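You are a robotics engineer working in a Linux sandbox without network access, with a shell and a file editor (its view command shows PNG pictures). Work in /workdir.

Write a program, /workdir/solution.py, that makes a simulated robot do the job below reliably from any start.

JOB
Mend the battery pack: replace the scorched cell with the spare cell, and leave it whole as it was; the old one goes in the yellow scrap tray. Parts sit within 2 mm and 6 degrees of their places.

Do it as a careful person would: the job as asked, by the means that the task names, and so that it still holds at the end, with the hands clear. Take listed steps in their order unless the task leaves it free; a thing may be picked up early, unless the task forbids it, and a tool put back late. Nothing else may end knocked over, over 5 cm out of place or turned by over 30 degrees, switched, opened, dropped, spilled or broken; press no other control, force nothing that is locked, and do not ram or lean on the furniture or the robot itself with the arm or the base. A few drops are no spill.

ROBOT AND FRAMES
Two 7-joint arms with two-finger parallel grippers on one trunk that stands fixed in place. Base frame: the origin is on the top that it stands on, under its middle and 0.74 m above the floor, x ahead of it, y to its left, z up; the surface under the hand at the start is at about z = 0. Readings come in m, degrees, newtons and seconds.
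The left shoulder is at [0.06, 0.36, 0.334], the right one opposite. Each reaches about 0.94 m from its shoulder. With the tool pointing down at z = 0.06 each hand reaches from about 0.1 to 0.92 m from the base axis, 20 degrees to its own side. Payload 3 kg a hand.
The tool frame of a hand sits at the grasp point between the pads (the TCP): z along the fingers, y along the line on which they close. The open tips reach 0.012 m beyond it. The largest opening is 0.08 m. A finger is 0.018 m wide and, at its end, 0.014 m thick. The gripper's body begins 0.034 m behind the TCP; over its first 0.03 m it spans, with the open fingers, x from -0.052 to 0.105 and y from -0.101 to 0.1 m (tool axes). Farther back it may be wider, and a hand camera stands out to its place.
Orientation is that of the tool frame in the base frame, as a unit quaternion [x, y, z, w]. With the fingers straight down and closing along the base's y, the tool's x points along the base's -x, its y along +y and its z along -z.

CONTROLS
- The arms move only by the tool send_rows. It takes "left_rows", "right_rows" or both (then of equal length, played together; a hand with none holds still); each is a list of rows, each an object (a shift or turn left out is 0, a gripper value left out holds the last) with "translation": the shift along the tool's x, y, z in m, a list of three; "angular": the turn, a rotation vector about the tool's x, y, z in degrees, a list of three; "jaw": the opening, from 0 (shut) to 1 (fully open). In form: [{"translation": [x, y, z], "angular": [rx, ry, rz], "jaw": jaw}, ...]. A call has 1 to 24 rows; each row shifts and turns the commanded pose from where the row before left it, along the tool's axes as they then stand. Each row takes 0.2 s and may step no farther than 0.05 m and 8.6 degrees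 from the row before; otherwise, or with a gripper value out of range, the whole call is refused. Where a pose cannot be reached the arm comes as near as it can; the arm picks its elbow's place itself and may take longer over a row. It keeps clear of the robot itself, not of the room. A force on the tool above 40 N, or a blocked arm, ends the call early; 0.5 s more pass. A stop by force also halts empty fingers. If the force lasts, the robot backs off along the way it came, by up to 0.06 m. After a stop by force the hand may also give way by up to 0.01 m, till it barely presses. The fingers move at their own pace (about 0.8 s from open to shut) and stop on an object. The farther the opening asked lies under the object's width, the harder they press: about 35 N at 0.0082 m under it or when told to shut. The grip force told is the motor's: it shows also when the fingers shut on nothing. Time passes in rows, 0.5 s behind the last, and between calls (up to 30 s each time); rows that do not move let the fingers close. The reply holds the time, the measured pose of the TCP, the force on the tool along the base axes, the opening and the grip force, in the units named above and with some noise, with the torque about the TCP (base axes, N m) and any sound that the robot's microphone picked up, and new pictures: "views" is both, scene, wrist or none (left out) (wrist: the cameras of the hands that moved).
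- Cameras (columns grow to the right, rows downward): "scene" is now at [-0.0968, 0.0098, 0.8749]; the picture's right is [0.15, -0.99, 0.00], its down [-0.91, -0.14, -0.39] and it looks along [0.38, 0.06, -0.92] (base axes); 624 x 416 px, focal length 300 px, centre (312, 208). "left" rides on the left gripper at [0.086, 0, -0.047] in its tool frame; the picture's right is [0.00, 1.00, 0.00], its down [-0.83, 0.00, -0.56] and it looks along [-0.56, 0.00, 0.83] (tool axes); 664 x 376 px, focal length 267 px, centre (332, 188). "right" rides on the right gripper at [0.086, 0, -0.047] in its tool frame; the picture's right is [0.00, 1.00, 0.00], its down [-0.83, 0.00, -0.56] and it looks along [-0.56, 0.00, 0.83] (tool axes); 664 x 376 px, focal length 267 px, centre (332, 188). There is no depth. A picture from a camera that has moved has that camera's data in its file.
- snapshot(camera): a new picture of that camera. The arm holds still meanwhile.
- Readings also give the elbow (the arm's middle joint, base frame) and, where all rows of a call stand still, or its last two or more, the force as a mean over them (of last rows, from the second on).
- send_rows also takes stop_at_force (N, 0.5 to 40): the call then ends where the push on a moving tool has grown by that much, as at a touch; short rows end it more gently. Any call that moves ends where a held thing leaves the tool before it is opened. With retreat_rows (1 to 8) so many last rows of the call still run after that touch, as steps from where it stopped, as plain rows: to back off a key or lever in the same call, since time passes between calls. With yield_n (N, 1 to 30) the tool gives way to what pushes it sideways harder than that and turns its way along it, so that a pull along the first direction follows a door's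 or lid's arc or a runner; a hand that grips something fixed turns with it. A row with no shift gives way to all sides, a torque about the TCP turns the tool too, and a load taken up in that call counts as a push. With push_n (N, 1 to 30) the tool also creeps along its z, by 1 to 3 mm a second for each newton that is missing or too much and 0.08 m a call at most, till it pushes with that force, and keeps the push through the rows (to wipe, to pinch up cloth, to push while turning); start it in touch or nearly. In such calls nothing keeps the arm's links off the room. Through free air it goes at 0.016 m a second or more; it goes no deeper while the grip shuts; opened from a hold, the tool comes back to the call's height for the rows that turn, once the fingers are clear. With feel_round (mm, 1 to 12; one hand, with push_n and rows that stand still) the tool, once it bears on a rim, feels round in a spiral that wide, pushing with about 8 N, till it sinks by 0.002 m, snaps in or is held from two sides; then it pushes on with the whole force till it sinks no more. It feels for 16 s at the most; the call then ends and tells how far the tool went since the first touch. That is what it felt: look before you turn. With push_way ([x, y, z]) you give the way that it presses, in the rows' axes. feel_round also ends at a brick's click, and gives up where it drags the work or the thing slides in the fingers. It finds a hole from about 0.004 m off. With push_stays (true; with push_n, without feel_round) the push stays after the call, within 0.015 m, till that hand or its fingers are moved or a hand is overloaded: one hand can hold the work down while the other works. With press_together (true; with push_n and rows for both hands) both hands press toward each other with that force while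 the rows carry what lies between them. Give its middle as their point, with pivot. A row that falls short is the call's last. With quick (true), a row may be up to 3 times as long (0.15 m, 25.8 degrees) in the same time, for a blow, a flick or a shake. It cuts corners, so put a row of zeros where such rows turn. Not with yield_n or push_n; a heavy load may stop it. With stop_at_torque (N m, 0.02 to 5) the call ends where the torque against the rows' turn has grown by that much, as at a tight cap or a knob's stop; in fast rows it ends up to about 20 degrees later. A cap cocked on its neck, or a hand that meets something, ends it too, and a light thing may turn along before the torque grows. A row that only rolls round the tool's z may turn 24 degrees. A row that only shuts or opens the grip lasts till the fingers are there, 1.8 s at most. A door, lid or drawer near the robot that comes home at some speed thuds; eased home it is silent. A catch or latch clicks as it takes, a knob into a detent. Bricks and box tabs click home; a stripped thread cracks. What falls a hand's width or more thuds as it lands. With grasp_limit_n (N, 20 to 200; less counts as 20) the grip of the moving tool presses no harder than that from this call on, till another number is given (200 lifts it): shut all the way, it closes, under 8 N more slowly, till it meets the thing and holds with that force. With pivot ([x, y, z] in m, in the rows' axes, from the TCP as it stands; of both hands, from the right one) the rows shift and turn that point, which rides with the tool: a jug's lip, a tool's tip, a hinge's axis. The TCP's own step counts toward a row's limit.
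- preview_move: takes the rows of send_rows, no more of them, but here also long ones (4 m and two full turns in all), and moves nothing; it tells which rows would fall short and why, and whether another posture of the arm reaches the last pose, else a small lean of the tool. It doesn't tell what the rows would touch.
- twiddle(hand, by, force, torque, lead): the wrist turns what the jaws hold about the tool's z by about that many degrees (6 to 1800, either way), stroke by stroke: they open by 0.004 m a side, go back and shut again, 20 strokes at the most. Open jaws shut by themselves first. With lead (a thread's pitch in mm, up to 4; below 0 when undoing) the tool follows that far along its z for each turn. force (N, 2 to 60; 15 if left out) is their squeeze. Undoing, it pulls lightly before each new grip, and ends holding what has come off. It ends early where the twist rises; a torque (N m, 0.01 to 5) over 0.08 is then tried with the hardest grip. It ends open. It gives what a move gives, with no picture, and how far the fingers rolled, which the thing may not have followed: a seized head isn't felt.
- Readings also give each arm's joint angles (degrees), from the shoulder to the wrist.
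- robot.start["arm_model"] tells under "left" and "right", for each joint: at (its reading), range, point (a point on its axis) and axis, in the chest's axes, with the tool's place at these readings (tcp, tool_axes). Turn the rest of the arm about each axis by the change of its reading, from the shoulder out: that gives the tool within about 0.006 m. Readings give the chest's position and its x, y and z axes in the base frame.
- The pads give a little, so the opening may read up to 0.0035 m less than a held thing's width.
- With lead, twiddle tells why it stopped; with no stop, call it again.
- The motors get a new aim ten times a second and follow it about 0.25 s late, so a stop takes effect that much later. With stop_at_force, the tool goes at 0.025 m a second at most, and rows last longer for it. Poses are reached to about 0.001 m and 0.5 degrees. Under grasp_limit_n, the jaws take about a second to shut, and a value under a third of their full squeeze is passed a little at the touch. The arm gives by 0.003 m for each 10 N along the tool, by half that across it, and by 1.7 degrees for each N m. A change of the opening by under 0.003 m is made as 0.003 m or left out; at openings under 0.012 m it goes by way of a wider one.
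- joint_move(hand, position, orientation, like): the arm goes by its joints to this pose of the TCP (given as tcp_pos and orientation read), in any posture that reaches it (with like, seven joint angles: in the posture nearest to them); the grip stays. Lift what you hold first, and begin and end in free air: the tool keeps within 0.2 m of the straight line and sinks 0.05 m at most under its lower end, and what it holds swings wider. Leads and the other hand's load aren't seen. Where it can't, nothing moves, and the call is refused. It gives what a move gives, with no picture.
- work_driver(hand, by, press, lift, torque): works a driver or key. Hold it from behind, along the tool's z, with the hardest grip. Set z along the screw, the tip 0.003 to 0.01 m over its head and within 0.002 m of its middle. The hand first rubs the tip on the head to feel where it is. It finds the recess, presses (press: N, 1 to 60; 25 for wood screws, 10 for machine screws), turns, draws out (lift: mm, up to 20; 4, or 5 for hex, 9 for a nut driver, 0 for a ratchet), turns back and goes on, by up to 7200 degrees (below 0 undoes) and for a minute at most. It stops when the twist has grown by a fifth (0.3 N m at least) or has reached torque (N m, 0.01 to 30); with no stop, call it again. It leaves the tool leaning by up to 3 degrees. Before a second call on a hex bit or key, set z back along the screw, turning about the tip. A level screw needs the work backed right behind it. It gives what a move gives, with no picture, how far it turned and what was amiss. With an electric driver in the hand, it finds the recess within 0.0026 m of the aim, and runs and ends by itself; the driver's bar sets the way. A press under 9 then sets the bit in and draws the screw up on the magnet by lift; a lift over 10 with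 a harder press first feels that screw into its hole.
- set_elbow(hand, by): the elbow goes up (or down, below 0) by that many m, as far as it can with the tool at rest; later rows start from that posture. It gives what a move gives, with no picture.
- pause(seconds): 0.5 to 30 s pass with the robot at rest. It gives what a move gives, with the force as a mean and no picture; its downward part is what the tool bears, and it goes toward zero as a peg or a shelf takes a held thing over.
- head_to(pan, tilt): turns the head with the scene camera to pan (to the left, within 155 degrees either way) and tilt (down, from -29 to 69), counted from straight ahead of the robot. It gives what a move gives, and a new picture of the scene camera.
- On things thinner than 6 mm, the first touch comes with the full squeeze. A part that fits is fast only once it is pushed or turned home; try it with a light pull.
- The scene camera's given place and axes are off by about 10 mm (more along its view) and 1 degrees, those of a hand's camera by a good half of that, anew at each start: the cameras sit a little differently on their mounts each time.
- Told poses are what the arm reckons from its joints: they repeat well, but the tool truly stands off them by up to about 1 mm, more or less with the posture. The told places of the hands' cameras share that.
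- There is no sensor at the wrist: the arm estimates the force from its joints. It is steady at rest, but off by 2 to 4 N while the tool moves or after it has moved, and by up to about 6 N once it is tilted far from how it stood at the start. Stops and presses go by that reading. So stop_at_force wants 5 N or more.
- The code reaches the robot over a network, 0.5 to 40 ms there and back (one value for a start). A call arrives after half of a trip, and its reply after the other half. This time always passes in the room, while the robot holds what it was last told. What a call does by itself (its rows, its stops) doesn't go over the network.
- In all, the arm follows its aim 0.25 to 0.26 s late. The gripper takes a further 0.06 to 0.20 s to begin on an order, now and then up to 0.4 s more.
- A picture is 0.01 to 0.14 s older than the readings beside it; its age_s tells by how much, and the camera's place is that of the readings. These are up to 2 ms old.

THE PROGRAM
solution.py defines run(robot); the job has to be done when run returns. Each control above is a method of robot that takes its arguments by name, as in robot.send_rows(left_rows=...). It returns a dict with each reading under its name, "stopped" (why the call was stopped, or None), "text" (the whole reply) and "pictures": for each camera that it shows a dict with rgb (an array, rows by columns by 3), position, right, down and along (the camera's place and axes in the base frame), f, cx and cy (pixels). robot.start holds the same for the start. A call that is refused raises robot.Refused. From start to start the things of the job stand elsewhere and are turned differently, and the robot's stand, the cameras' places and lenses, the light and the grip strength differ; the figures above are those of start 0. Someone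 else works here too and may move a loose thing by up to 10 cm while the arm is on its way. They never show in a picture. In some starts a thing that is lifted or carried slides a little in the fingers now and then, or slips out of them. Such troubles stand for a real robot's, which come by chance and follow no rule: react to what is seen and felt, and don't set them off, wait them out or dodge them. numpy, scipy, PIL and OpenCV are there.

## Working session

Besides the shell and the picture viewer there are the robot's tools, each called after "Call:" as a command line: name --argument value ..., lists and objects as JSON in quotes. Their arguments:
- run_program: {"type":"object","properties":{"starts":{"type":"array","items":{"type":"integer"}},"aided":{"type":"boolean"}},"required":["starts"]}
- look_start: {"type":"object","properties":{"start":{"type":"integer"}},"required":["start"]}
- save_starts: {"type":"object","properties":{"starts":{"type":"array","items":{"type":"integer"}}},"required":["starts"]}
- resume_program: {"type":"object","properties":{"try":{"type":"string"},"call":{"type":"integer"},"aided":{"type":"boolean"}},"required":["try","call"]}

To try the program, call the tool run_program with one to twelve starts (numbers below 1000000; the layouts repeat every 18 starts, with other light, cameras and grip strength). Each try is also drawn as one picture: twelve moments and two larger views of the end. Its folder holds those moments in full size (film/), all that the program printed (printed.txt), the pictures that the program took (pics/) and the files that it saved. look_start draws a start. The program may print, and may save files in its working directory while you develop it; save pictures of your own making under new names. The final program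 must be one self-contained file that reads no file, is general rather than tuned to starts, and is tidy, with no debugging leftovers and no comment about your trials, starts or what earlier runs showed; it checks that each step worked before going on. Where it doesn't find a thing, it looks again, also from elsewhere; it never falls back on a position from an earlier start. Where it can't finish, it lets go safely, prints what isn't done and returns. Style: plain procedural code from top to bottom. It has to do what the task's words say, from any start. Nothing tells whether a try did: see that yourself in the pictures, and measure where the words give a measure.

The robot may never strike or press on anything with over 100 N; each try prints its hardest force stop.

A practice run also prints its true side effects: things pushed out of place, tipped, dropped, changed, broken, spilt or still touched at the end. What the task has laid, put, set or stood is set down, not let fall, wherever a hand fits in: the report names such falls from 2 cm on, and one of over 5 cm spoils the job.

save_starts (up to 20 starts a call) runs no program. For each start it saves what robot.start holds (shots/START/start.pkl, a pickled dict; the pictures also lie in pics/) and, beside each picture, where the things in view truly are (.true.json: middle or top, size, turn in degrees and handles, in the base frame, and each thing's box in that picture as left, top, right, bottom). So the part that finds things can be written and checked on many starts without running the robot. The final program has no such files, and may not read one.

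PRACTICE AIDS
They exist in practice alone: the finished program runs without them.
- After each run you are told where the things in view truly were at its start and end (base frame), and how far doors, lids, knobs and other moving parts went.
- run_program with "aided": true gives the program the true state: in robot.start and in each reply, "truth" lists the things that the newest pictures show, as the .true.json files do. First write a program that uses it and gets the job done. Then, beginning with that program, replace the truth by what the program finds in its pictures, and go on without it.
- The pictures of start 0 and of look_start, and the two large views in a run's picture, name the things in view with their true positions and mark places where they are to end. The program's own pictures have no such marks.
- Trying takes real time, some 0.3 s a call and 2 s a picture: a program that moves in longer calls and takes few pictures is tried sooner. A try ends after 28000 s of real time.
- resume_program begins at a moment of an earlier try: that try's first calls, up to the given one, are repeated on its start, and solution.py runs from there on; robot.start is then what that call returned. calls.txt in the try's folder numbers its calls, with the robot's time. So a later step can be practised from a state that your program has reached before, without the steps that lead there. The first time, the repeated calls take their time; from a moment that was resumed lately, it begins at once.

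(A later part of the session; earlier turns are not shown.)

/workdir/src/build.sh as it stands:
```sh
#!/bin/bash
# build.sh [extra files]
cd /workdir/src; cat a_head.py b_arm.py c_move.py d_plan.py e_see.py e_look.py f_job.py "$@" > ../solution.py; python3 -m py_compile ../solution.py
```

```bash
cd /workdir/src; cat d_plan.py e_look.py
```

```text
# ---------------------------------------------------------------- planning
# A thing's frame lies under its middle, with x along it (towards + or the red end) and z up.
# state["at"] holds the frames of loose things, state["inside"] the places of parts in the pack's frame.

HALF = {"pack": (0.13, 0.017), "cover": (0.1075, 0.017), "board": (0.075, 0.008), "spare": (0.032, 0.009),
        "scorched": (0.032, 0.009), "tray": (0.065, 0.0425)}
HEIGHT = {"pack": 0.031, "cover": 0.023, "board": 0.007, "spare": 0.018, "scorched": 0.018, "tray": 0.025}
GRIP_HEIGHT = {"pack": 0.015, "cover": 0.017, "board": 0.0132, "spare": 0.0155, "scorched": 0.0178}
CELLS = ("spare", "scorched")
BAYS = (-0.072, 0.0, 0.072)
CELL_SEAT, BOARD_SEAT, COVER_SEAT, TRAY_FLOOR = 0.003, 0.021, 0.008, 0.004
CAMERA = (0.086, 0.0, -0.047)
CARRY = 0.04
HOVER = 0.085
MARGINS = (0.028, 0.014, 0.008, 0.003)
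PULLS = ((0.022, 14, 10), (0.012, 14, 0), (0.012, 8, 8), (0.0, 8, 0), (0.0, 0, 8), (0.0, 0, 0))


def where(name):
    if name in state["inside"]:
        return state["at"]["pack"] @ state["inside"][name]
    return state["at"][name]


def corners(name, margin=0.0):
    a, b = np.add(HALF[name], margin)
    return [(x, y, z) for x in (-a, a) for y in (-b, b) for z in (-margin, HEIGHT[name] + margin)]


def spread(T, half, gap=0.006):
    """Points all over a thing's outline on the table."""
    x, y = (np.linspace(-h, h, int(2 * h / gap) + 2) for h in half)
    return apply(T, [(a, b, 0) for a in x for b in y])


def obstacles(*but):
    things = [spread(T, HALF[name]) for name, T in state["at"].items() if name not in but]
    return np.vstack(things + [state["clutter"]])


def room(T, half, points):
    """The distance from an outline to the nearest of the points."""
    outside = np.clip(abs(apply(inverse(T), points)[:, :2]) - half, 0, None)
    return np.hypot(*outside.T).min(initial=1.0)


def grips(name, exact):
    """Tool frames, in the thing's frame, in which to hold it; exact ones suit its place in the pack.

    The closed pack is held by its cover alone: fingers that pinch cover and shell together can spring the latch."""
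    long = name in ("pack", "cover")
    height = COVER_SEAT + 0.0145 if name == "pack" and "cover" in state["inside"] else GRIP_HEIGHT[name]
    alongs = (0, 0.02, -0.02, 0.04, -0.04) if long else (0,) if exact else (0, 0.015, -0.015)
    leans = (0, 10, -15, -25) if not exact else (0, 10, -15) if long else (0,)
    found = [downward(along, 0, height + 0.0001 * abs(lean), heading, lean)
             for lean in leans for along in alongs for heading in (0, 180)]
    if name in CELLS and not exact:
        found += [downward(0, 0, height, heading) for heading in (90, -90)]
    return found


def width_of(name, grip):
    return 2 * HALF[name][int(abs(grip[1, 1]) > 0.7)]


def load_of(name, grip):
    reach = apply(inverse(grip), corners(name))[:, 0]
    return reach.min(), reach.max()


def lifted(grasp, grip):
    return at_height(grasp, CARRY + grip[2, 3])


def can_handle(hand, name, T, grip):
    """Whether a hand can come down on a thing at T in this grip, and lift it."""
    z = (T @ grip)[2, 3]
    return posture(hand, T @ grip, (0.0, CARRY - T[2, 3], HOVER - z), load=load_of(name, grip)) is not None


def finger_room(name, T, grip):
    """How much room there is for the fingers on the narrower side of a thing."""
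    points, grasp = obstacles(name, "pack" if T[2, 3] > 0.002 else name), T @ grip
    x, y, _ = abs(apply(inverse(flat(*grasp[:3, 3], yaw_of(grasp))), points)).T
    return y[x < 0.012].min(initial=1.0) - width_of(name, grip) / 2


def side_view(hand, name, pack, grip, first=1):
    """A pose from which a hand that holds a part sees the pack beside it, or None."""
    over = apply(grip, CAMERA)[2]
    hidden = (HALF[name][1] + 0.003) * (CARRY + over) / (over - HEIGHT[name] - 0.003)
    aside = max(0.065, hidden + HALF["pack"][1])
    for along, out in ((0.05, 0.0), (0.0, 0.0), (0.05, -0.008), (0.0, -0.008), (-0.06, 0.0)):
        for side in (first, -first):
            view = lifted(pack @ shift(np.sign(grip[0, 0]) * along, side * (aside + out)) @ grip, grip)
            if posture(hand, view, load=load_of(name, grip)) is not None:
                return view
    return None


def table_spots(name, near, gap=0.04):
    """Free places on the table for a thing, the nearest first."""
    points = obstacles(name)
    spots = [(x, y, yaw_of(near) + turn) for x in np.arange(0.13, 0.6, 0.02) for y in np.arange(-0.42, 0.5, 0.02)
             for turn in (0, 20, -20, 45, -45, 70, -70)]
    spots.sort(key=lambda s: np.hypot(s[0] - near[0, 3], s[1] - near[1, 3]) + 0.001 * abs(s[2] - yaw_of(near)))
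    for x, y, yaw in spots:
        T = flat(x, y, 0, yaw)
        if room(T, HALF[name], points) > gap:
            yield T


def tray_spots():
    places = [(along, turn) for turn in (0, 90, 30, -30, 60, -60) for along in (0, 0.018, -0.018)]
    return [state["at"]["tray"] @ flat(along, 0, TRAY_FLOOR, turn + end) for along, turn in places for end in (0, 180)]


def holds_for(name, start, exact):
    """The hands and grips that can take a thing; those that have failed before come last."""
    hands = sorted(HANDS, key=lambda hand: np.linalg.norm(tool(hand)[:3, 3] - start[:3, 3]))
    options = [(hand, grip) for grip in grips(name, exact) for hand in hands if can_handle(hand, name, start, grip)]
    rooms = [min(finger_room(name, start, grip), 0.023) for _, grip in options]
    options = [option for option, free in zip(options, rooms) if free > max(rooms) - 0.002]
    return sorted(options, key=lambda option: state["failed"].count(kind_of(name, *option)))[:8]


def kind_of(name, hand, grip):
    return name, hand, round(yaw_of(grip) / 90) % 4


def plan_move(name, start, goals, into_pack=False, exact=True):
    """Finds a hand, a grip and the first of the goals to which that hand can take a thing, or None."""
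    options = holds_for(name, start, exact)
    for goal in goals if options else ():
        for hand, grip in options:
            if can_handle(hand, name, goal, grip):
                if not into_pack or side_view(hand, name, state["at"]["pack"], grip) is not None:
                    return hand, grip, goal
    return None


def with_margins(planner, failure=None, margins=MARGINS):
    """Plans with a wide margin round the arms first, then with narrower ones."""
    for state["margin"] in margins:
        plan = planner()
        if plan is not None:
            return plan
    if failure:
        raise Trouble(failure)
    return None


def plan_pull(pack, pulls=PULLS):
    """Finds the hand and grip that hold an end of the pack, and the grip in which the other pulls the cover."""
    for along, hold_lean, pull_lean in pulls:
        for holder in HANDS:
            for end in (flat(0, 0, 0, 0), flat(0, 0, 0, 180)):
                hold = end @ downward(0.12 + 0.0001 * hold_lean, 0, 0.022, 180, hold_lean)
                pull = end @ downward(along, 0, COVER_SEAT + GRIP_HEIGHT["cover"], 0, pull_lean)
                holding = posture(holder, pack @ hold, (0.0, 0.03, HOVER - hold[2, 3]))
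                if holding is None:
                    continue
                pulling = posture(OTHER[holder], pack @ pull, (0.0, 0.015, 0.04), holding[0])
                if pulling is not None and clearance(holder, holding, pulling[1]).min() > state["margin"]:
                    return holder, hold, pull
    return None


def workable(pack):
    """Whether the hands can do the rest of their work on the pack where it lies."""
    def served(name, place):
        return any(can_handle(hand, name, pack @ place, grip) and side_view(hand, name, pack, grip) is not None
                   for hand in HANDS for grip in grips(name, True)[:2])
    bays = BAYS if state["bay"] is None else [state["bay"]]
    return (served("cover", shift(z=COVER_SEAT)) and all(served("spare", shift(bay, 0, CELL_SEAT)) for bay in bays)
            and ("cover" not in state["inside"] or plan_pull(pack) is not None))


def work_spots(near):
    """Places for the pack where it can be worked on, with room for the fingers round it and round the loose parts."""
    points = obstacles("pack")
    parts = [spread(T, HALF[name]) for name, T in state["at"].items() if name not in ("pack", "tray")]
    for T in table_spots("pack", near, 0.015):
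        if (0.18 < T[0, 3] < 0.4 and abs(T[1, 3]) < 0.2 and room(T, (0.13, 0.05), points) > 0.003
                and all(room(T, HALF["pack"], part) > 0.035 for part in parts) and workable(T)):
            yield T


def calibration_views(hand):
    """Up to five tool poses that show the pack from several sides and heights."""
    steps, views = (0, 0.04, -0.04, 0.08, -0.08), []
    offsets = sorted(((x, y, z) for x in steps for y in steps for z in (0, 0.05)), key=np.linalg.norm)
    for heading, z, back in ((0, 0.11, 0.05), (90, 0.13, 0.0), (180, 0.11, 0.05), (270, 0.09, 0.0),
                             (45, 0.16, 0.02), (225, 0.16, 0.02), (135, 0.13, 0.04), (315, 0.13, 0.04)):
        view = state["at"]["pack"] @ downward(0, 0, z, heading) @ shift(x=back)
        near = (shift(*offset) @ view for offset in offsets)
        views += [next((T for T in near if posture(hand, T, margin=MARGINS[0]) is not None), None)]
    views = [view for view in views if view is not None][:5]
    return sorted(views, key=lambda view: posture(hand, view, margin=MARGINS[0])[0, 6])


# ---------------------------------------------------------------- looking

SHAPES = {"cover": cover, "board": board, "spare": cell, "scorched": scorched, "tray": tray}
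LOOKOUTS = (("right", 0.2, 0.04, 0.4), ("left", 0.22, 0.0, 0.4), ("left", 0.24, 0.22, 0.36), ("right", 0.24, -0.2, 0.36))
TABLE_MIDDLE, TABLE_HALF = (0.33, 0.05), (0.28, 0.52)
LEVELS = (("table", 0.003), ("table", 0.012), ("table", 0.024), ("black", 0.022), ("yellow", TRAY_FLOOR))
SLIDES = ((0, 0), (-0.004, 0), (-0.008, 0), (-0.013, 0), (0.003, 0), (-0.003, 8), (-0.003, -8), (-0.013, 7), (-0.013, -7))
GOOD_FIT, GOOD_MATCH = 0.45, 0.32


def shape_of(name):
    if name != "pack":
        return SHAPES[name]()
    if "cover" in state["inside"]:
        return shell() + cover(COVER_SEAT)
    parts = [cell(bay, CELL_SEAT, 0.009) for bay in BAYS if bay != state["bay"] or "spare" in state["inside"]]
    if "scorched" in state["inside"]:
        parts.append(scorched(state["bay"], CELL_SEAT))
    if "board" in state["inside"]:
        parts.append(board(BOARD_SEAT))
    return sum(parts, shell() + dividers())


def seat_of(name):
    if name in ("cover", "board"):
        return shift(z=COVER_SEAT if name == "cover" else BOARD_SEAT)
    return shift(state["bay"], 0, CELL_SEAT)


def picture(hand):
    reply = call("snapshot", camera=hand)
    shot = develop(reply["pictures"][hand], hand)
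    for each in HANDS:
        blank_fingers(shot, tool(each), float(reading(each, "width")))
    return shot


def without(shot, names, margin=0.003):
    """The picture with the leaflet and these things blanked out."""
    view = dict(shot, free=shot["free"].copy())
    blank_out(view, apply(state["leaflet"], leaflet()[0]["points"]))
    for name in names:
        blank_out(view, apply(state["at"][name], corners(name, margin)))
    return view


def levelled(name, T, z):
    x, y, _ = apply(T, (0, 0, 0.7 * HEIGHT[name]))
    return flat(x, y, z, yaw_of(T))


def look_for(name, shot, near, distance=0.12):
    """Looks for a thing that lies round about near, and notes its place. Tells whether it was found."""
    if name == "tray":
        pose, quality = search(shot, template(tray(), "table"), near, distance, 90)
    else:
        pose, quality = locate(shot, shape_of(name), near, distance, 180 if name == "spare" else 90)
    found = quality > (GOOD_MATCH if name == "tray" else GOOD_FIT)
    if found:
        state["at"][name] = levelled(name, pose, near[2, 3])
    return found


def look_again(name, shot):
    """Measures the place of a thing anew. Returns how far it lies from where it was expected, or None."""
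    if name in state["astray"]:
        return 0.0
    name = "pack" if name in state["inside"] else name
    expected = state["at"][name]
    if not look_for(name, without(shot, set(state["at"]) - {name}), expected):
        return None
    return np.linalg.norm(apply(expected, corners(name)) - apply(state["at"][name], corners(name)), axis=1).max()


def measure(name, shot, allowed=1.0):
    moved = look_again(name, shot)
    if moved is None or moved > allowed:
        raise Trouble("the %s is not where it was" % name)
    return moved


def measure_held(hand, name, shot):
    """Measures how the held thing sits in the fingers. Tells whether it was seen well.

    It counts as having slid only where that fits the picture clearly better."""
    expected = tool(hand) @ state["in hand"]
    pose, quality = refine(shot, shape_of(name), expected, FIRM, 0.003)
    pose, to_beat = pose @ shift(apply(inverse(pose), expected[:3, 3])[0] / 2), quality + 0.25
    for z, pitch in SLIDES:
        if quality > 0.62:
            break
        slid, fit = refine(shot, shape_of(name), expected @ frame((0, 0, z), rot_y(pitch)), SLID)
        if fit > max(to_beat, quality, GOOD_FIT) and abs(apply(inverse(tool(hand)), slid[:3, 3])[1]) < 0.003:
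            pose, quality = slid, fit
    if quality > GOOD_MATCH:
        state["in hand"] = inverse(tool(hand)) @ pose
    state["at"][name] = tool(hand) @ state["in hand"]
    return quality > GOOD_MATCH


def find_leaflet(shot):
    """Finds the leaflet's stand by its front edge and the lower ends of its sides."""
    def on_face(x, z):
        return np.array([x, z / np.tan(LEAFLET_SLOPE), z])
    white, table = COLOUR["white"], COLOUR["table"]
    marks = [mark for x in np.linspace(-0.2, 0.2, 11) for mark in ((on_face(x, 0.006), white), ((x, -0.007, 0), table))]
    marks += [(on_face(side * (LEAFLET_HALF_WIDTH + out), z), colour) for side in (1, -1) for z in (0.012, 0.03, 0.051)
              for out, colour in ((-0.007, white), (0.008, table))]
    pose, score = search(shot, marks, flat(0.47, 0.05, 0, -90), (0.17, 0.3), 40)
    if score > GOOD_MATCH:
        state["leaflet"] = pose
    return score > GOOD_MATCH


def clutter_in(shot, names):
    """The points of the table that are not seen to be bare, apart from those under these things."""
    grid = np.stack(np.meshgrid(np.arange(0.05, 0.7, 0.007), np.arange(-0.55, 0.63, 0.007), [0.0]), -1)[:, :, 0]
    pixels = project(shot, apply(inverse(eye(shot)), grid))
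    bare = cv2.blur(shot["likely"][..., [COLOUR["table"], COLOUR["green"]]].sum(-1), (3, 3))
    unknown = without(shot, names, 0.008)["free"] + 1 - without(shot, ())["free"]
    return grid[sample(np.maximum(bare * shot["free"], 1 - unknown), pixels) < 0.5]


def survey():
    """Looks over the table from above, from elsewhere too if need be. Returns the loose things that it did not find."""
    missing = [name for name in HALF if name not in state["inside"]]
    missing = [name for name in missing if name != "scorched" or (state["bay"] is not None and not state["scrapped"])]
    found = []
    for number, (hand, *place) in enumerate(LOOKOUTS):
        set_opening(hand, 0.08)
        travel(hand, downward(*place, 0, -10))
        shot = picture(hand)
        if not find_leaflet(shot) and "leaflet" not in state:
            continue
        for name in list(missing):
            near = flat(*TABLE_MIDDLE, 0, yaw_of(state["at"][name]) if name in state["at"] else -90)
            hidden = set(found) | ({"pack"} & set(state["at"]) - {name})
            if look_for(name, without(shot, hidden), near, TABLE_HALF):
                missing.remove(name)
                found.append(name)
        if number < 2:
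            state["clutter"] = clutter_in(shot, set(found) | {"pack"} & set(state["at"]))
        if not missing:
            break
    state["astray"] = set()
    return missing


def find_astray(name):
    """Looks from close by for a part that has come to lie on something. Tells whether it was seen."""
    near = state["at"][name]
    views = [(hand, at_height(near @ downward(0, 0, 0, heading), 0.12)) for heading in (0, 180, 90, -90) for hand in HANDS]
    hand, view = with_margins(lambda: next((view for view in views if posture(*view) is not None), None),
                              "no hand can look for the %s" % name)
    set_opening(hand, 0.08)
    travel(hand, view)
    shot = without(picture(hand), ["pack"] if name in CELLS else [], 0.0)
    fits = [locate(dict(shot, ground=ground), shape_of(name), at_height(near, z), 0.07, 90, TILTED) for ground, z in LEVELS]
    pose, quality = max(fits, key=lambda fit: fit[1])
    if quality > GOOD_FIT:
        state["at"][name] = levelled(name, pose, max(pose[2, 3], 0.0))
    return quality > GOOD_FIT


def brightness(shots, points):
    pixels = [project(shot, apply(inverse(eye(shot)), points))[None] for shot in shots]
    return np.concatenate([sample(shot["tint"], at).mean(-1)[sample(shot["free"], at) > 0.99]
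                           for shot, at in zip(shots, pixels)])


def calibrate(hand):
    """Works out how a hand's camera sits on its mount from views of the pack, and which end of the pack is +."""
    if hand in state["calibrated"]:
        return
    state["mount"][hand], shots, poses = np.eye(4), [], []
    set_opening(hand, 0.08)
    for view in calibration_views(hand):
        travel(hand, view)
        shot = without(picture(hand), ())
        pose, quality = locate(shot, shape_of("pack"), state["at"]["pack"], 0.12, 90)
        if quality > GOOD_FIT:
            shots.append(shot)
            poses.append(pose)
    if len(shots) < 3:
        raise Trouble("the %s hand has too few views of the pack" % hand)
    pack, quality = adjust(shots, shape_of("pack"), levelled("pack", poses[-1], 0), (0.02, 0.02, 0, 0, 0, 0.05), MOUNT,
                           (3, 3, 2), poses)
    ends = [brightness(shots, apply(pack, [(x, y, 0.0314) for y in (-0.0035, 0.0035)])) for x in (0.119, -0.119)]
    if quality < 0.8 or not all(len(end) for end in ends):
        state["mount"][hand] = np.eye(4)
        raise Trouble("the %s camera's views of the pack do not agree" % hand)
    state["at"]["pack"] = pack @ flat(0, 0, 0, 0 if ends[0].mean() > ends[1].mean() else 180)
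    state["calibrated"].add(hand)


def scorched_bay(shot):
    """The bay of the one cell that is not blue."""
    shares = []
    for bay in BAYS:
        points = [(bay + x, y, CELL_SEAT + 0.017) for x in np.linspace(-0.022, 0.018, 9) for y in (-0.004, 0.004)]
        pixels = project(shot, apply(inverse(eye(shot)) @ state["at"]["pack"], points))[None]
        seen = sample(shot["free"], pixels) > 0.99
        shares.append(sample(shot["likely"][..., COLOUR["blue"]], pixels)[seen].mean() if seen.any() else 1.0)
    if sorted(shares)[0] > 0.2 or sorted(shares)[1] < 0.4:
        raise Trouble("the scorched cell cannot be told from the others")
    return BAYS[int(np.argmin(shares))]


def sits_right(name, shot):
    """Whether a part that has been let go is seen in its place in the pack."""
    if look_again("pack", shot) is None:
        return False
    view = dict(without(shot, ()), ground="table" if name == "cover" else "black")
    shape = cell(flank=0.009) if name == "spare" else shape_of(name)
    pose, quality = refine(view, shape, where(name), SEATED, 0.01)
    off = apply(inverse(where(name)) @ pose, corners(name)) - corners(name)
    return quality > 0.3 and abs(off).max() < 0.004


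def lies_in_tray(shot):
    """Whether the old cell is seen on the tray's floor."""
    view = dict(without(shot, ()), ground="yellow")
    pose, quality = locate(view, scorched(), at_height(state["at"]["tray"], TRAY_FLOOR), 0.05, 90)
    return quality > 0.3 and room(state["at"]["tray"], HALF["tray"], [pose[:3, 3]]) == 0
```

```bash
cd /workdir/src; cat e_see.py
```

```text
# ---------------------------------------------------------------- shapes
# A shape is a list of convex solids. Colours are logarithms of their ratio to the table's colour.

COLOURS = {"table": (0, 0, 0), "black": (-0.85, -1.13, -0.99), "white": (0.33, 0.05, 0.14), "blue": (-0.84, -0.48, 0.13),
           "red": (0.18, -1.12, -1.06), "brown": (-0.63, -1.1, -1.16), "green": (-0.78, -0.57, -0.76),
           "yellow": (-0.05, -0.55, -1.4)}
COLOUR = {name: index for index, name in enumerate(COLOURS)}
TINTS = np.array(list(COLOURS.values()))
GREYS = [COLOUR["black"], COLOUR["white"]]
HUE_SPREAD = 0.06 + 0.35 * TINTS.std(1)
LIGHT_SPREAD = np.where(TINTS.any(1), 0.4, 0.55)


def solid(colour, points):
    hull = ConvexHull(points)
    ends = np.stack([np.roll(hull.simplices, 1, 1), np.roll(hull.simplices, 2, 1)], -1)
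    return {"colour": COLOUR[colour], "points": hull.points, "faces": hull.equations, "beside": hull.neighbors,
            "edges": hull.points[ends], "planes": np.unique(hull.equations.round(8), axis=0)}


def box(colour, middle, half_x, half_y, bottom, top):
    return solid(colour, [(middle + x, y, z) for x in (-half_x, half_x) for y in (-half_y, half_y) for z in (bottom, top)])


def rod(colour, start, end, radius, z):
    turn = np.radians(np.arange(0, 360, 15))
    return solid(colour, [(x, radius * np.cos(a), z + radius * np.sin(a)) for x in (start, end) for a in turn])


def cell(x=0.0, z=0.0, flank=0.0086):
    """A cell. Its bare end mirrors the table, and so do its flanks, which makes a loose one look thinner."""
    return [rod("table", x - 0.0324, x - 0.0323, 0.0067, z + 0.009), rod("blue", x - 0.0323, x - 0.032, 0.009, z + 0.009),
            rod("blue", x - 0.032, x + 0.0244, flank, z + 0.009), rod("red", x + 0.0244, x + 0.0318, flank, z + 0.009)]


def scorched(x=0.0, z=0.0):
    """The old cell. In the pack it cannot be told from the shell."""
    return [rod("black" if z else "brown", x - 0.032, x + 0.032, 0.009, z + 0.009)]


def board(z=0.0):
    top = z + 0.0017
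    parts = (("white", 0.0701, 0.004, 0.005, 0.0001), ("black", 0.055, 0.005, 0.004, 0.0013), ("black", 0.0215, 0.0044, 0.003, 0.0013))
    return ([box("green", 0, 0.075, 0.008, z, top), box("white", 0, 0.0107, 0.0072, top, z + 0.0072)]
            + [box(colour, side * x, a, b, top, top + c) for colour, x, a, b, c in parts for side in (1, -1)])


def cover(z=0.0):
    return [box("black", 0, 0.1075, 0.0168, z, z + 0.0232), box("white", 0, 0.05, 0.012, z + 0.0232, z + 0.0233)]


def shell():
    block = ((0.1094, 0), (0.13, 0), (0.13, 0.0275), (0.1294, 0.0306), (0.1094, 0.0306))
    marks = ((-0.119, 0.0055, 0.0013), (0.119, 0.0055, 0.0013), (0.119, 0.0013, 0.0055))
    return ([box("black", 0, 0.11, 0.017, 0, 0.003)] + [box("white", *mark, 0.0312, 0.0314) for mark in marks]
            + [solid("black", [(x, side * y, z) for x in (-0.11, 0.11) for y in (0.015, 0.017) for z in (0, 0.008)])
               for side in (1, -1)]
            + [solid("black", [(side * x, y, z) for x, z in block for y in (-0.017, 0.017)]) for side in (1, -1)])


def dividers():
    """The plates between the cells. They are bare metal, and only their tops look bright."""
    plate = ((0.0103, 0.003), (0.0103, 0.015), (0.007, 0.021))
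    return ([solid("black", [(side * 0.036 + x, j * y, z) for x in (-0.002, 0.002) for j in (1, -1) for y, z in plate])
             for side in (1, -1)] + [box("white", side * 0.036, 0.002, 0.007, 0.021, 0.0212) for side in (1, -1)])


def tray():
    corner = ((0.065, 0.0365), (0.059, 0.0425))
    return [solid("yellow", [(i * x, j * y, z) for x, y in corner for i in (1, -1) for j in (1, -1) for z in (0, 0.024)])]


def leaflet():
    back = LEAFLET_HEIGHT / np.tan(LEAFLET_SLOPE)
    return [solid("white", [(x, y, z) for x in (-LEAFLET_HALF_WIDTH, LEAFLET_HALF_WIDTH)
                            for y, z in ((0, 0), (0.002, 0), (back, LEAFLET_HEIGHT))])]


def cast(shape, origins, ways):
    """For each ray, how far along it the shape is met, and the index of the solid there (-1 for none)."""
    nearest, index = np.full(len(ways), np.inf), np.full(len(ways), -1)
    for number, part in enumerate(shape):
        normals, offsets = part["planes"][:, :3].T, part["planes"][:, 3]
        slope = ways @ normals + 1e-12
        steps = -(origins @ normals + offsets) / slope
        enter, leave = np.where(slope < 0, steps, 0).max(1), np.where(slope > 0, steps, np.inf).min(1)
        met = (enter < leave) & (enter < nearest)
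        nearest[met], index[met] = enter[met], number
    return nearest, index


def colours_met(shape, index, ground):
    return np.array([part["colour"] for part in shape] + [COLOUR[ground]])[index]


# ---------------------------------------------------------------- pictures

def develop(raw, camera):
    """Prepares a picture: its colours relative to the table's, and how likely each named colour is."""
    rgb = cv2.GaussianBlur(raw["rgb"][..., :3].astype(np.float32), (0, 0), 0.6) + 8
    tint = np.log(rgb)
    green = np.minimum(tint[..., 1] - tint[..., 0], tint[..., 1] - tint[..., 2] + 0.15)
    tint -= np.median(tint[green > 0.7 * np.percentile(green, 85)], axis=0)
    away = tint[:, :, None] - TINTS.astype(np.float32)
    light = away.mean(-1)
    cost = ((away - light[..., None]) ** 2).sum(-1) / HUE_SPREAD ** 2 + (light / LIGHT_SPREAD) ** 2
    likely = np.exp((cost.min(-1, keepdims=True) - cost) / 2)
    likely /= likely.sum(-1, keepdims=True)
    likely[..., GREYS] += 0.5 * likely[..., GREYS[::-1]]
    told = frame(raw["position"], np.transpose([raw["right"], raw["down"], raw["along"]]))
    return {"light": (rgb / 255) ** 2.2, "tint": tint, "likely": likely.astype(np.float32), "ground": "table",
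            "camera": camera, "told": told, "f": raw["f"], "centre": np.array([raw["cx"], raw["cy"]]) - 0.5,
            "free": np.ones(rgb.shape[:2], np.float32)}


def eye(shot):
    """The frame of the camera that took the picture."""
    return shot["told"] @ state["mount"][shot["camera"]]


def project(shot, points):
    """Pixels of points that are given in the camera's frame."""
    return points[..., :2] / np.maximum(points[..., 2:], 0.005) * shot["f"] + shot["centre"]


def sample(image, pixels):
    if not pixels.size:
        return np.zeros(pixels.shape[:2] + image.shape[2:])
    return cv2.remap(image, pixels.astype(np.float32), None, cv2.INTER_LINEAR)


def blank_out(shot, corners):
    """Marks all that lies within the outline of these corners as not to be used."""
    corners = apply(inverse(eye(shot)), corners)
    points = np.linspace(corners[:, None], corners[None], 25).reshape(-1, 3)
    points = points[points[:, 2] > 0.005]
    if len(points):
        cv2.fillConvexPoly(shot["free"], cv2.convexHull(project(shot, points).round().astype(np.int32)), 0)


def blank_fingers(shot, T, opening):
    tip = ((-0.001, 0.013), (0.0145, 0.013), (-0.001, -0.006), (0.016, -0.006))
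    shank = ((0.007, -0.003), (0.018, -0.002), (0.015, -0.04), (0.038, -0.04))
    for side in (1, -1):
        for part in (tip, shank):
            blank_out(shot, apply(T, [(x, side * (opening / 2 + y), z) for x in (-0.0115, 0.0115) for y, z in part]))


# ---------------------------------------------------------------- fitting a shape to its edges
# How far a pose may be off: three shifts (m), then three turns (radians).

LEVEL = (0.005, 0.005, 0.001, 0.003, 0.003, 0.04)
ROUGHLY_LEVEL = (0.01, 0.01, 0.008, 0.015, 0.015, 0.04)
FIRM = (0.001, 0.0007, 0.0001, 0.001, 0.001, 0.005)
SLID = (0.003, 0.0005, 0.003, 0.005, 0.05, 0.005)
TILTED = (0.005, 0.005, 0.005, 0.05, 0.08, 0.04)
SEATED = (0.003, 0.002, 0, 0, 0, 0.02)
MOUNT = (0.006, 0.006, 0.006, 0.012, 0.012, 0.012)


def outline(shot, shape, T):
    """The visible points on the borders between a shape's colours.

    With each come its pixel, the outward way there, the inner and outer colour, and whether it runs crosswise."""
    to_camera = inverse(eye(shot)) @ T
    camera = inverse(to_camera)
    points, normals, cross = [], [], []
    for part in shape:
        front = part["faces"] @ camera[:, 3] > 0
        edges = part["edges"][front[:, None] & ~front[part["beside"]]]
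        count = np.ceil(np.linalg.norm(edges[:, 1] - edges[:, 0], axis=1) / 0.002).astype(int).clip(1, 120)
        share = np.concatenate([(np.arange(n) + 0.5) / n for n in count])[:, None]
        start, end = np.repeat(edges, count, 0).transpose(1, 0, 2)
        normal = np.cross(start - camera[:3, 3], end - start)
        normal *= (np.sign(normal @ (camera[:3, 3] - part["points"].mean(0))) / np.linalg.norm(normal, axis=1))[:, None]
        points.append(start + share * (end - start))
        normals.append((normal @ camera[:3, :3])[:, :2])
        cross.append(abs(normal[:, 0]) > 0.3)
    points, normals, cross = np.vstack(points), np.vstack(normals), np.concatenate(cross)
    normals /= np.linalg.norm(normals, axis=1, keepdims=True)
    seen = apply(to_camera, points)
    pixels = project(shot, seen)
    aside = np.pad(normals, ((0, 0), (0, 1))) * seen[:, 2:] / shot["f"]
    rays = np.vstack([seen + step * aside for step in (0, -0.3, -1.8, 0.3, 1.8)]) @ camera[:3, :3].T
    depth, index = cast(shape, camera[:3, 3], rays)
    _, inner, far_inner, outer, far_outer = colours_met(shape, index, shot["ground"]).reshape(5, -1)
    keep = ((seen[:, 2] > 0.02) & (depth[:len(points)] > 1 - 0.0003 / seen[:, 2])
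            & (inner != outer) & (inner == far_inner) & (outer == far_outer))
    return points[keep], pixels[keep], normals[keep], np.transpose([inner, outer])[keep], cross[keep]


def contrast(shot, key, pixels, across, colours):
    """How much the picture changes from the inner to the outer colour between two sides of each pixel."""
    step = TINTS[colours[:, 1]] - TINTS[colours[:, 0]]
    sides = [pixels + across[:, None], pixels - across[:, None]]
    free = (sample(shot["free"], sides[0]) > 0.99) & (sample(shot["free"], sides[1]) > 0.99)
    change = sample(shot[key], sides[0]) - sample(shot[key], sides[1])
    return np.einsum("nkc,nc->nk", change, step / (step ** 2).sum(1, keepdims=True)) * free


def find_edges(shot, shape, T, reach):
    """Searches across the shape's outline, up to reach pixels each way, for the steps in colour that belong there."""
    border = outline(shot, shape, T)
    free = sample(shot["free"], border[1][:, None])[:, 0] > 0.99
    points, pixels, normals, colours, cross = (values[free] for values in border)
    offsets = np.arange(-reach - 0.5, reach + 0.6, 0.5)
    line = pixels[:, None] + offsets[:, None] * normals[:, None]
    rise = contrast(shot, "tint", line[:, 1:-1], 1.5 * normals, colours)
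    slope = contrast(shot, "light", line, normals, colours)
    before, middle, after = slope[:, :-2], slope[:, 1:-1], slope[:, 2:]
    merit = np.clip(rise, 0, 0.7) * (middle >= before) * (middle > after) / (1 + (offsets[1:-1] / (reach + 1)) ** 2)
    on_table = sample(shot["likely"][..., COLOUR["table"]], line[:, 1:-1] + 2 * normals[:, None])
    merit *= np.where(colours[:, 1:] == COLOUR["table"], 0.15 + on_table, 1)
    best = np.arange(len(points)), merit.argmax(1)
    bend = np.minimum(before + after - 2 * middle, -1e-9)[best]
    offset = offsets[1 + best[1]] + np.clip((before - after)[best] / bend / 4, -0.25, 0.25)
    weight = np.clip(rise[best] / 0.15 - 1, 0, 1) * (merit[best] > 0)
    return points, pixels + offset[:, None] * normals, normals, weight, cross


def adjust(shots, shape, T, loose, loose_mount=(0,) * 6, reaches=(8, 4, 2, 2), starts=None, crosswise=True):
    """Fits the pose of a shape, and if that is loose the camera's mount, to the edges in the pictures.

    The two looseness vectors tell how far each may be off: shifts, then turns. Returns the pose and the quality,
    which is the share of the outline, both lengthwise and crosswise, that lies on edges."""
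    scale, mount = np.concatenate([loose, loose_mount]), state["mount"][shots[0]["camera"]]
    active, change = scale > 0, np.zeros(12)

    def misses(values):
        change[active] = values * scale[active]
        state["mount"][shots[0]["camera"]] = mount @ twist(change[6:])
        pose = T @ twist(change)
        return np.concatenate([((project(shot, apply(inverse(eye(shot)) @ pose, points)) - pixels) * normals).sum(1)
                               for shot, (points, pixels, normals, _, _) in zip(shots, found)])

    values = np.zeros(active.sum())
    for reach in reaches:
        poses, starts = starts or [T @ twist(change)] * len(shots), None
        found = [find_edges(shot, shape, pose, reach) for shot, pose in zip(shots, poses)]
        weight, cross = (np.concatenate([edges[i] for edges in found]) for i in (3, 4))
        weight, miss = weight * (~cross | crosswise), misses(values)
        slope = np.transpose([misses(values + step) - miss for step in np.eye(len(values)) / 100]) * 100
        for tolerance in np.geomspace(np.sqrt(np.average(miss ** 2, weights=weight + 1e-9)) + reach, 0.4 + reach / 10, 8) if len(miss) else ():
            trust = weight / (1 + (miss / tolerance) ** 2) ** 2
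            values -= np.linalg.solve(slope.T * trust @ slope + np.eye(len(values)), slope.T @ (trust * miss) + values)
            miss = misses(values)
        misses(values)
    hits = (abs(miss) < 1) & (weight > 0.3)
    return T @ twist(change), np.sqrt(hits[cross].sum() / max(cross.sum(), 20) * hits[~cross].sum() / max((~cross).sum(), 40))


def slides(shot, shape, T, span):
    """The shifts along a shape's length at which its crosswise borders show best."""
    points, _, normals, colours, cross = outline(shot, shape, T)
    moves = np.arange(-span, span, 0.0004)
    pixels = project(shot, apply(inverse(eye(shot)) @ T, points[cross, None] + np.outer(moves, [1, 0, 0])))
    merit = np.clip(contrast(shot, "tint", pixels, 1.5 * normals[cross], colours[cross]), -0.2, 0.6).sum(0)
    peaks = np.flatnonzero((merit == ndimage.maximum_filter1d(merit, 9)) & (merit > 0.6 * merit.max()))
    return moves[peaks[np.argsort(-merit[peaks])[:3]]]


def refine(shot, shape, T, loose, span=0.035):
    """The best fit of a shape near a pose, and its quality."""
    lined_up, _ = adjust([shot], shape, T, np.multiply(loose, (0, 1, 0.2, 0.2, 0.2, 1)), reaches=(8, 4, 2), crosswise=False)
    fits = [adjust([shot], shape, T, loose, reaches=(4, 2, 2)),
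            adjust([shot], shape, T, np.multiply(loose, (0.3, 0.3, 0.1, 0.1, 0.1, 0.1)), reaches=(3, 2, 2))]
    for move in slides(shot, shape, lined_up, span):
        fits.append(adjust([shot], shape, T @ shift(move), loose, reaches=(3, 2, 2), starts=[lined_up @ shift(move)]))
    return max(fits, key=lambda fit: fit[1])


# ---------------------------------------------------------------- searching the table

def template(shape, ground):
    """Points on the upper side of a shape and round it, each with its colour."""
    corners = np.vstack([part["points"] for part in shape])
    (x0, y0, _), (x1, y1, _) = corners.min(0) - 0.006, corners.max(0) + 0.006
    grid = np.stack(np.meshgrid(np.arange(x0, x1, 0.001), np.arange(y0, y1, 0.001), [1.0]), -1)[:, :, 0]
    starts = grid.reshape(-1, 3)
    depth, index = cast(shape, starts, np.tile(-UP, (len(starts), 1)))
    colours = colours_met(shape, index, ground)
    starts[:, 2] = np.where(index < 0, corners[:, 2].max(), 1 - depth)
    chosen = []
    for colour in np.unique(colours):
        inside = ndimage.distance_transform_edt(colours.reshape(grid.shape[:2]) == colour).ravel()
        band = starts[np.ceil(inside) == min(np.ceil(inside.max()), 5 if colour == COLOUR[ground] else 3)]
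        apart = np.linalg.norm(band - band.mean(0), axis=1) + 1
        for _ in range(30):
            if apart.max() > 0.008:
                chosen.append((band[apart.argmax()], colour))
                apart = np.minimum(apart, np.linalg.norm(band - chosen[-1][0], axis=1))
    return chosen


def search(shot, points, near, distance, turn):
    """The level pose, within a distance and a turn of near, in which the picture looks most like the template."""
    step = 0.0025
    radius = max(np.hypot(*point[:2]) for point, _ in points)
    rim, reach = int(radius / step) + 2, (np.ones(2) * distance / step).astype(int)
    x, y = np.meshgrid(*(near[i, 3] + step * np.arange(-reach[i] - rim, reach[i] + rim + 1) for i in (0, 1)), indexing="ij")
    layers = {}

    def layer(colour, z):
        if (colour, z) not in layers:
            pixels = project(shot, apply(inverse(eye(shot)), np.dstack([x, y, np.full(x.shape, z)])))
            layers[colour, z] = sample((shot["likely"][..., colour] - 0.4) * shot["free"], pixels) / 0.6
            if colour == COLOUR["table"] and z:
                layers[colour, z] = np.maximum(layers[colour, z], layer(colour, 0.0))
        return layers[colour, z]

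    maps = [layer(colour, round((near[2, 3] + point[2]) / 0.003) * 0.003) for point, colour in points]
    best, pose = -np.inf, near
    for yaw in yaw_of(near) + np.linspace(-turn, turn, int(np.radians(turn) * radius / 0.0015) | 1):
        total = np.zeros(2 * reach + 1, np.float32)
        corners = (np.array([point for point, _ in points]) @ rot_z(yaw).T / step).round().astype(int) + rim
        for values, (i, j, _) in zip(maps, corners):
            total += values[i:i + total.shape[0], j:j + total.shape[1]]
        total = cv2.blur(total, (3, 3)) + total
        i, j = np.unravel_index(total.argmax(), total.shape)
        if total[i, j] > best:
            best, pose = total[i, j], flat(x[rim + i, 0], y[0, rim + j], near[2, 3], yaw)
    return pose, best / len(points) / 2


def locate(shot, shape, near, distance, turn, loose=None):
    """Finds a shape that lies level round about near. Returns its pose and the quality of the fit."""
    loose = loose or (LEVEL if shot["camera"] in state["calibrated"] else ROUGHLY_LEVEL)
    found, score = search(shot, template(shape, shot["ground"]), near, distance, turn)
    fits = [refine(shot, shape, found, loose)]
    if np.max(distance) < 0.2 and (fits[0][1] < 0.8 or difference(fits[0][0], near)[0] > 0.0015):
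        fits.append(refine(shot, shape, near, loose))
    return max(fits, key=lambda fit: fit[1])
```

```bash
cd /workdir/src; cat z_debug.py z_drop.py; cat ed.py t.sh par.sh; ls /workdir /workdir/runs | head -80
```

```text
# ================================================================ DEBUG
import copy, inspect, pickle, traceback
TRUE = {"pack": "battery pack shell", "cover": "pack cover", "board": "protection board", "spare": "spare cell",
        "scorched": "scorched cell", "tray": "yellow scrap tray"}
D = {"shots": [], "fits": [], "summary": [], "lifts": {}}
_print = print


def log(*a):
    open("log.txt", "a").write(" ".join(map(str, ("[%6.1f]" % state["reply"]["time_s"],) + a)) + "\n")


def print(text):
    log("PRINT", text)
    D["summary"].append("%d %s" % (state["reply"]["time_s"], text.split(": ", 1)[-1].replace("the ", "")[:48]))


def P(T):
    return "(%.4f %.4f %.4f %.1f)" % (*T[:3, 3], wrap(yaw_of(T)))


def V(T):
    return "[%.1f %.1f %.1f | %.1f %.1f %.1f]" % (*T[:3, 3] * 1000, *np.degrees(Rotation.from_matrix(T[:3, :3]).as_rotvec()))


def brief(x):
    if isinstance(x, np.ndarray):
        return P(x) if x.shape == (4, 4) else str(x.round(1))
    if isinstance(x, dict):
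        return "#%s" % x.get("number")
    if isinstance(x, (list, tuple)):
        return "<" + " ".join(map(brief, x[:4])) + ">"
    return "%.4f" % x if isinstance(x, float) else "fn" if callable(x) else str(x)


def error(name, pose):
    t = next((t for t in D["shots"][-1]["truth"] if t["name"] == TRUE[name]), None)
    if not t:
        return ""
    return "err " + V(inverse(flat(*t["centre"][:2], t["centre"][2] - t["size"][2] / 2, t["yaw"])) @ pose) + " tilt %s" % t["tilt"]


def wrapped(name):
    def decorate(new):
        old = globals()[name]
        globals()[name] = lambda *a, **k: new(old, *a, **k)
    return decorate


def traced(name, before=False, extra=lambda *a: ""):
    @wrapped(name)
    def _(old, *a, **k):
        if before:
            log(name, *map(brief, a))
        result = old(*a, **k)
        if not before:
            log(name, *map(brief, a), "->", brief(result), extra(*a))
        return result


@wrapped("call")
def _(old, name, **k):
    try:
        reply = old(name, **k)
    except state["robot"].Refused as r:
        log("REFUSED", name, str(r)[:200])
        D["summary"].append("REFUSED")
        raise
    D["last"] = reply
    for l in reply["text"].split("\n"):
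        if not l.startswith(("left_", "right_", "chest", "head", "time_s", "stops so far")) and "joints allow" not in l and name != "snapshot":
            log("   >>", name, l.split("; the commanded")[0].replace("the force on the tool changed by as much as was asked", "touch"))
    return reply


@wrapped("picture")
def _(old, hand):
    shot, reply = old(hand), D["last"]
    pic = reply["pictures"][hand]
    tag = next(f.function for f in inspect.stack()[1:] if f.function not in ("_", "<lambda>"))
    keep = {k: copy.deepcopy(v) for k, v in state.items() if k not in ("robot", "reply", "chance")}
    D["shots"].append(dict(camera=hand, tag=tag, truth=reply.get("truth", []), state=keep,
        cam={k: pic[k] for k in ("position", "right", "down", "along", "f", "cx", "cy")},
        tool={h: tool(h) for h in HANDS}, joints={h: joints(h) for h in HANDS},
        width={h: float(reading(h, "width")) for h in HANDS}, held=dict(state["held"]), inside=dict(state["inside"]),
        time=state["reply"]["time_s"]))
    shot["number"], shot["tag"] = len(D["shots"]) - 1, tag
    return shot


for _name in ("refine", "search"):
    @wrapped(_name)
    def _(old, *a, _name=_name):
        result = old(*a)
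        D["fits"].append((_name[0], result))
        return result


def qualities():
    return " ".join("%s%.2f" % (k, r[1]) for k, r in D["fits"])


@wrapped("look_for")
def _(old, name, shot, near, *a):
    D["fits"].clear()
    found = old(name, shot, near, *a)
    pose = state["at"][name] if found else D["fits"][-1][1][0]
    moved = found and shot["tag"] != "survey" and difference(near, pose)[0] > 0.012
    log("see #%d" % shot["number"], shot["camera"], shot["tag"], ":", name, qualities(), P(pose),
        "d " + V(inverse(near) @ pose) if shot["tag"] != "survey" else "", error(name, pose), "MOVED" * bool(moved), "NOT FOUND" * (not found))
    if moved:
        D["summary"].append("%d %s moved" % (state["reply"]["time_s"], name))
    return found


@wrapped("measure_held")
def _(old, hand, name, shot):
    D["fits"].clear()
    before = tool(hand) @ state["in hand"]
    seen = old(hand, name, shot)
    slid = difference(before, state["at"][name])[0] > 0.003
    log("held #%d" % shot["number"], hand, shot["tag"], ":", name, qualities(), "d", V(inverse(before) @ state["at"][name]),
        error(name, state["at"][name]), "SLID" * bool(slid), "UNSEEN" * (not seen))
    if slid or not seen:
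        D["summary"].append("%d %s %s" % (state["reply"]["time_s"], name, "slid" if slid else "unseen"))
    return seen


for _name in ("find_astray", "sits_right", "lies_in_tray"):
    @wrapped(_name)
    def _(old, *a, _name=_name):
        D["fits"].clear()
        result = old(*a)
        name = a[0] if isinstance(a[0], str) else "scorched"
        pose = max((r for k, r in (D["fits"][-1:] if _name == "sits_right" else D["fits"]) if k == "r"), key=lambda r: r[1])[0]
        log(_name, "#%d" % (len(D["shots"]) - 1), name, result, qualities(), P(pose), error(name, pose))
        return result


for _name in ("lay_in", "lead_cover_in"):
    @wrapped(_name)
    def _(old, hand, place, _name=_name):
        result = old(hand, place)
        log(_name, result, V(inverse(state["at"]["pack"] @ place) @ tool(hand) @ state["in hand"]), reading(hand, "force"))
        if not result:
            D["summary"].append("%d RETRY %s" % (state["reply"]["time_s"], state["held"][hand]))
        return result


for _name in ("recover", "move_aside", "pick", "set_down", "put_aside"):
    traced(_name, True)
traced("take_hold", extra=lambda hand, *a: "%s %s N at %s" % (reading(hand, "width"), reading(hand, "grasp_force"), P(tool(hand))))
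traced("calibrate", extra=lambda hand: V(state["mount"][hand]) + " " + error("pack", state["at"]["pack"]))
traced("feel", extra=lambda hand, *a: reading(hand, "force"))
traced("press_home", extra=lambda hand: reading(hand, "force"))
traced("survey")
traced("scorched_bay")
traced("find_leaflet", extra=lambda shot: P(state.get("leaflet", np.eye(4))))


@wrapped("run")
def _(old, robot):
    try:
        old(robot)
    except Exception:
        log("CRASH", traceback.format_exc())
        D["summary"].append("CRASH " + traceback.format_exc()[-300:])
    _print(" | ".join(D["summary"])[-600:])
    pickle.dump(D["shots"], open("shots.pkl", "wb"))


# ================================================================ practice drops
def drop_plan():
    if "drop" not in D:
        rng = D["rng"] = np.random.default_rng(int(abs(np.sum(state["robot"].start["left_tcp_pos"])) * 1e4) + SEED)
        D["drop"] = {CHOICES[i]: rng.choice(MODES) for i in rng.choice(len(CHOICES), COUNT, replace=False)}
        log("DROPS", D["drop"])
    return D["drop"]


def drop(hand, name, how):
    set_opening(hand, state["width"] + 0.006)
    set_opening(hand, 0.0)
    log("DROP", name, how, P(tool(hand) @ state["in hand"]), "rel", P(inverse(state["at"]["pack"]) @ tool(hand) @ state["in hand"]))
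    D["summary"].append("%d DROP %s %s" % (state["reply"]["time_s"], name, how))


def key_of(name):
    return name, "in" if state["scrapped"] else "out"


@wrapped("lift")
def _(old, hand, name):
    if drop_plan().get(key_of(name)) == "lift":
        del D["drop"][key_of(name)]
        bottom = (tool(hand) @ state["in hand"])[2, 3]
        rise(hand, tool(hand)[2, 3] + D["rng"].uniform(0.4, 1) * (CARRY - bottom))
        drop(hand, name, "lift")
    return old(hand, name)


@wrapped("carry")
def _(old, hand, name, goal):
    if drop_plan().get(key_of(name)) == "near":
        pack = state["at"]["pack"]
        here = tool(hand) @ state["in hand"]
        there = lifted(goal, inverse(state["in hand"])) @ state["in hand"]
        if room(pack, HALF["pack"], [there[:3, 3]]) == 0:
            old(hand, name, goal)
            here, there = there, here
        elif room(pack, HALF["pack"], [here[:3, 3]]) > 0:
            return old(hand, name, goal)
        del D["drop"][key_of(name)]
        way = (there - here)[:3, 3] * [1, 1, 0]
        straight(hand, shift(*(way / np.linalg.norm(way) * D["rng"].uniform(0.002, 0.04))) @ state["aim"][hand])
        drop(hand, name, "near")
        check_hold(hand, name)
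    return old(hand, name, goal)


CHOICES = [("cover", "out"), ("board", "out"), ("scorched", "out"), ("spare", "in"), ("board", "in"), ("cover", "in")]
MODES, COUNT, SEED = ["lift", "near", "near"], 2, 0
def sub(f,a,b):
    s=open(f).read(); assert s.count(a)==1,(f,a,s.count(a)); open(f,"w").write(s.replace(a,b))
def between(f,a,b,new):
    s=open(f).read(); i=s.index(a); j=s.index(b,i); open(f,"w").write(s[:i]+new+s[j:])
#!/bin/bash
cd /workdir/src; f=$1; shift; cat a_head.py b_arm.py c_move.py d_plan.py e_see.py e_look.py t_data.py $f > /tmp/t_$f; OMP_NUM_THREADS=1 python3 /tmp/t_$f "$@"
#!/bin/bash
# runs a test in two halves
f=$1; for k in 0 1; do cp $f p$k$f; ./t.sh p$k$f $k 2 > /tmp/o$k 2>&1 & done; wait; sort -n /tmp/o[01]; rm p[01]$f
/workdir:
__pycache__
base.py
kin.py
main.py
montage.py
pics
rot.py
runs
shots
solution.py
src
start0
t1.py
t2.py
t3.py
tri.py
v

/workdir/runs:
002_start0
003_start0
004_start0
005_start0
006_start0
007_start0
008_start0
009_start13
009_start5
010_start13
011_start13
012_start0
013_start0
014_start1
014_start2
014_start3
014_start4
014_start5
014_start6
014_start7
014_start8
014_start9
015_start1
015_start2
015_start3
015_start4
015_start5
015_start6
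015_start7
015_start8
015_start9
018_start0
018_start10
018_start11
019_start11
020_start66
020_start67
020_start68
020_start69
020_start70
020_start71
020_start73
020_start74
020_start75
020_start76
020_start77
020_start78
021_start67
022_start0
023_start0
024_start66
024_start67
024_start68
024_start70
024_start73
024_start74
024_start75
024_start76
025_start74
026_start66
```

```bash
cd /workdir/src; ./build.sh z_debug.py; wc -l ../solution.py
```

```text
1772 ../solution.py
```

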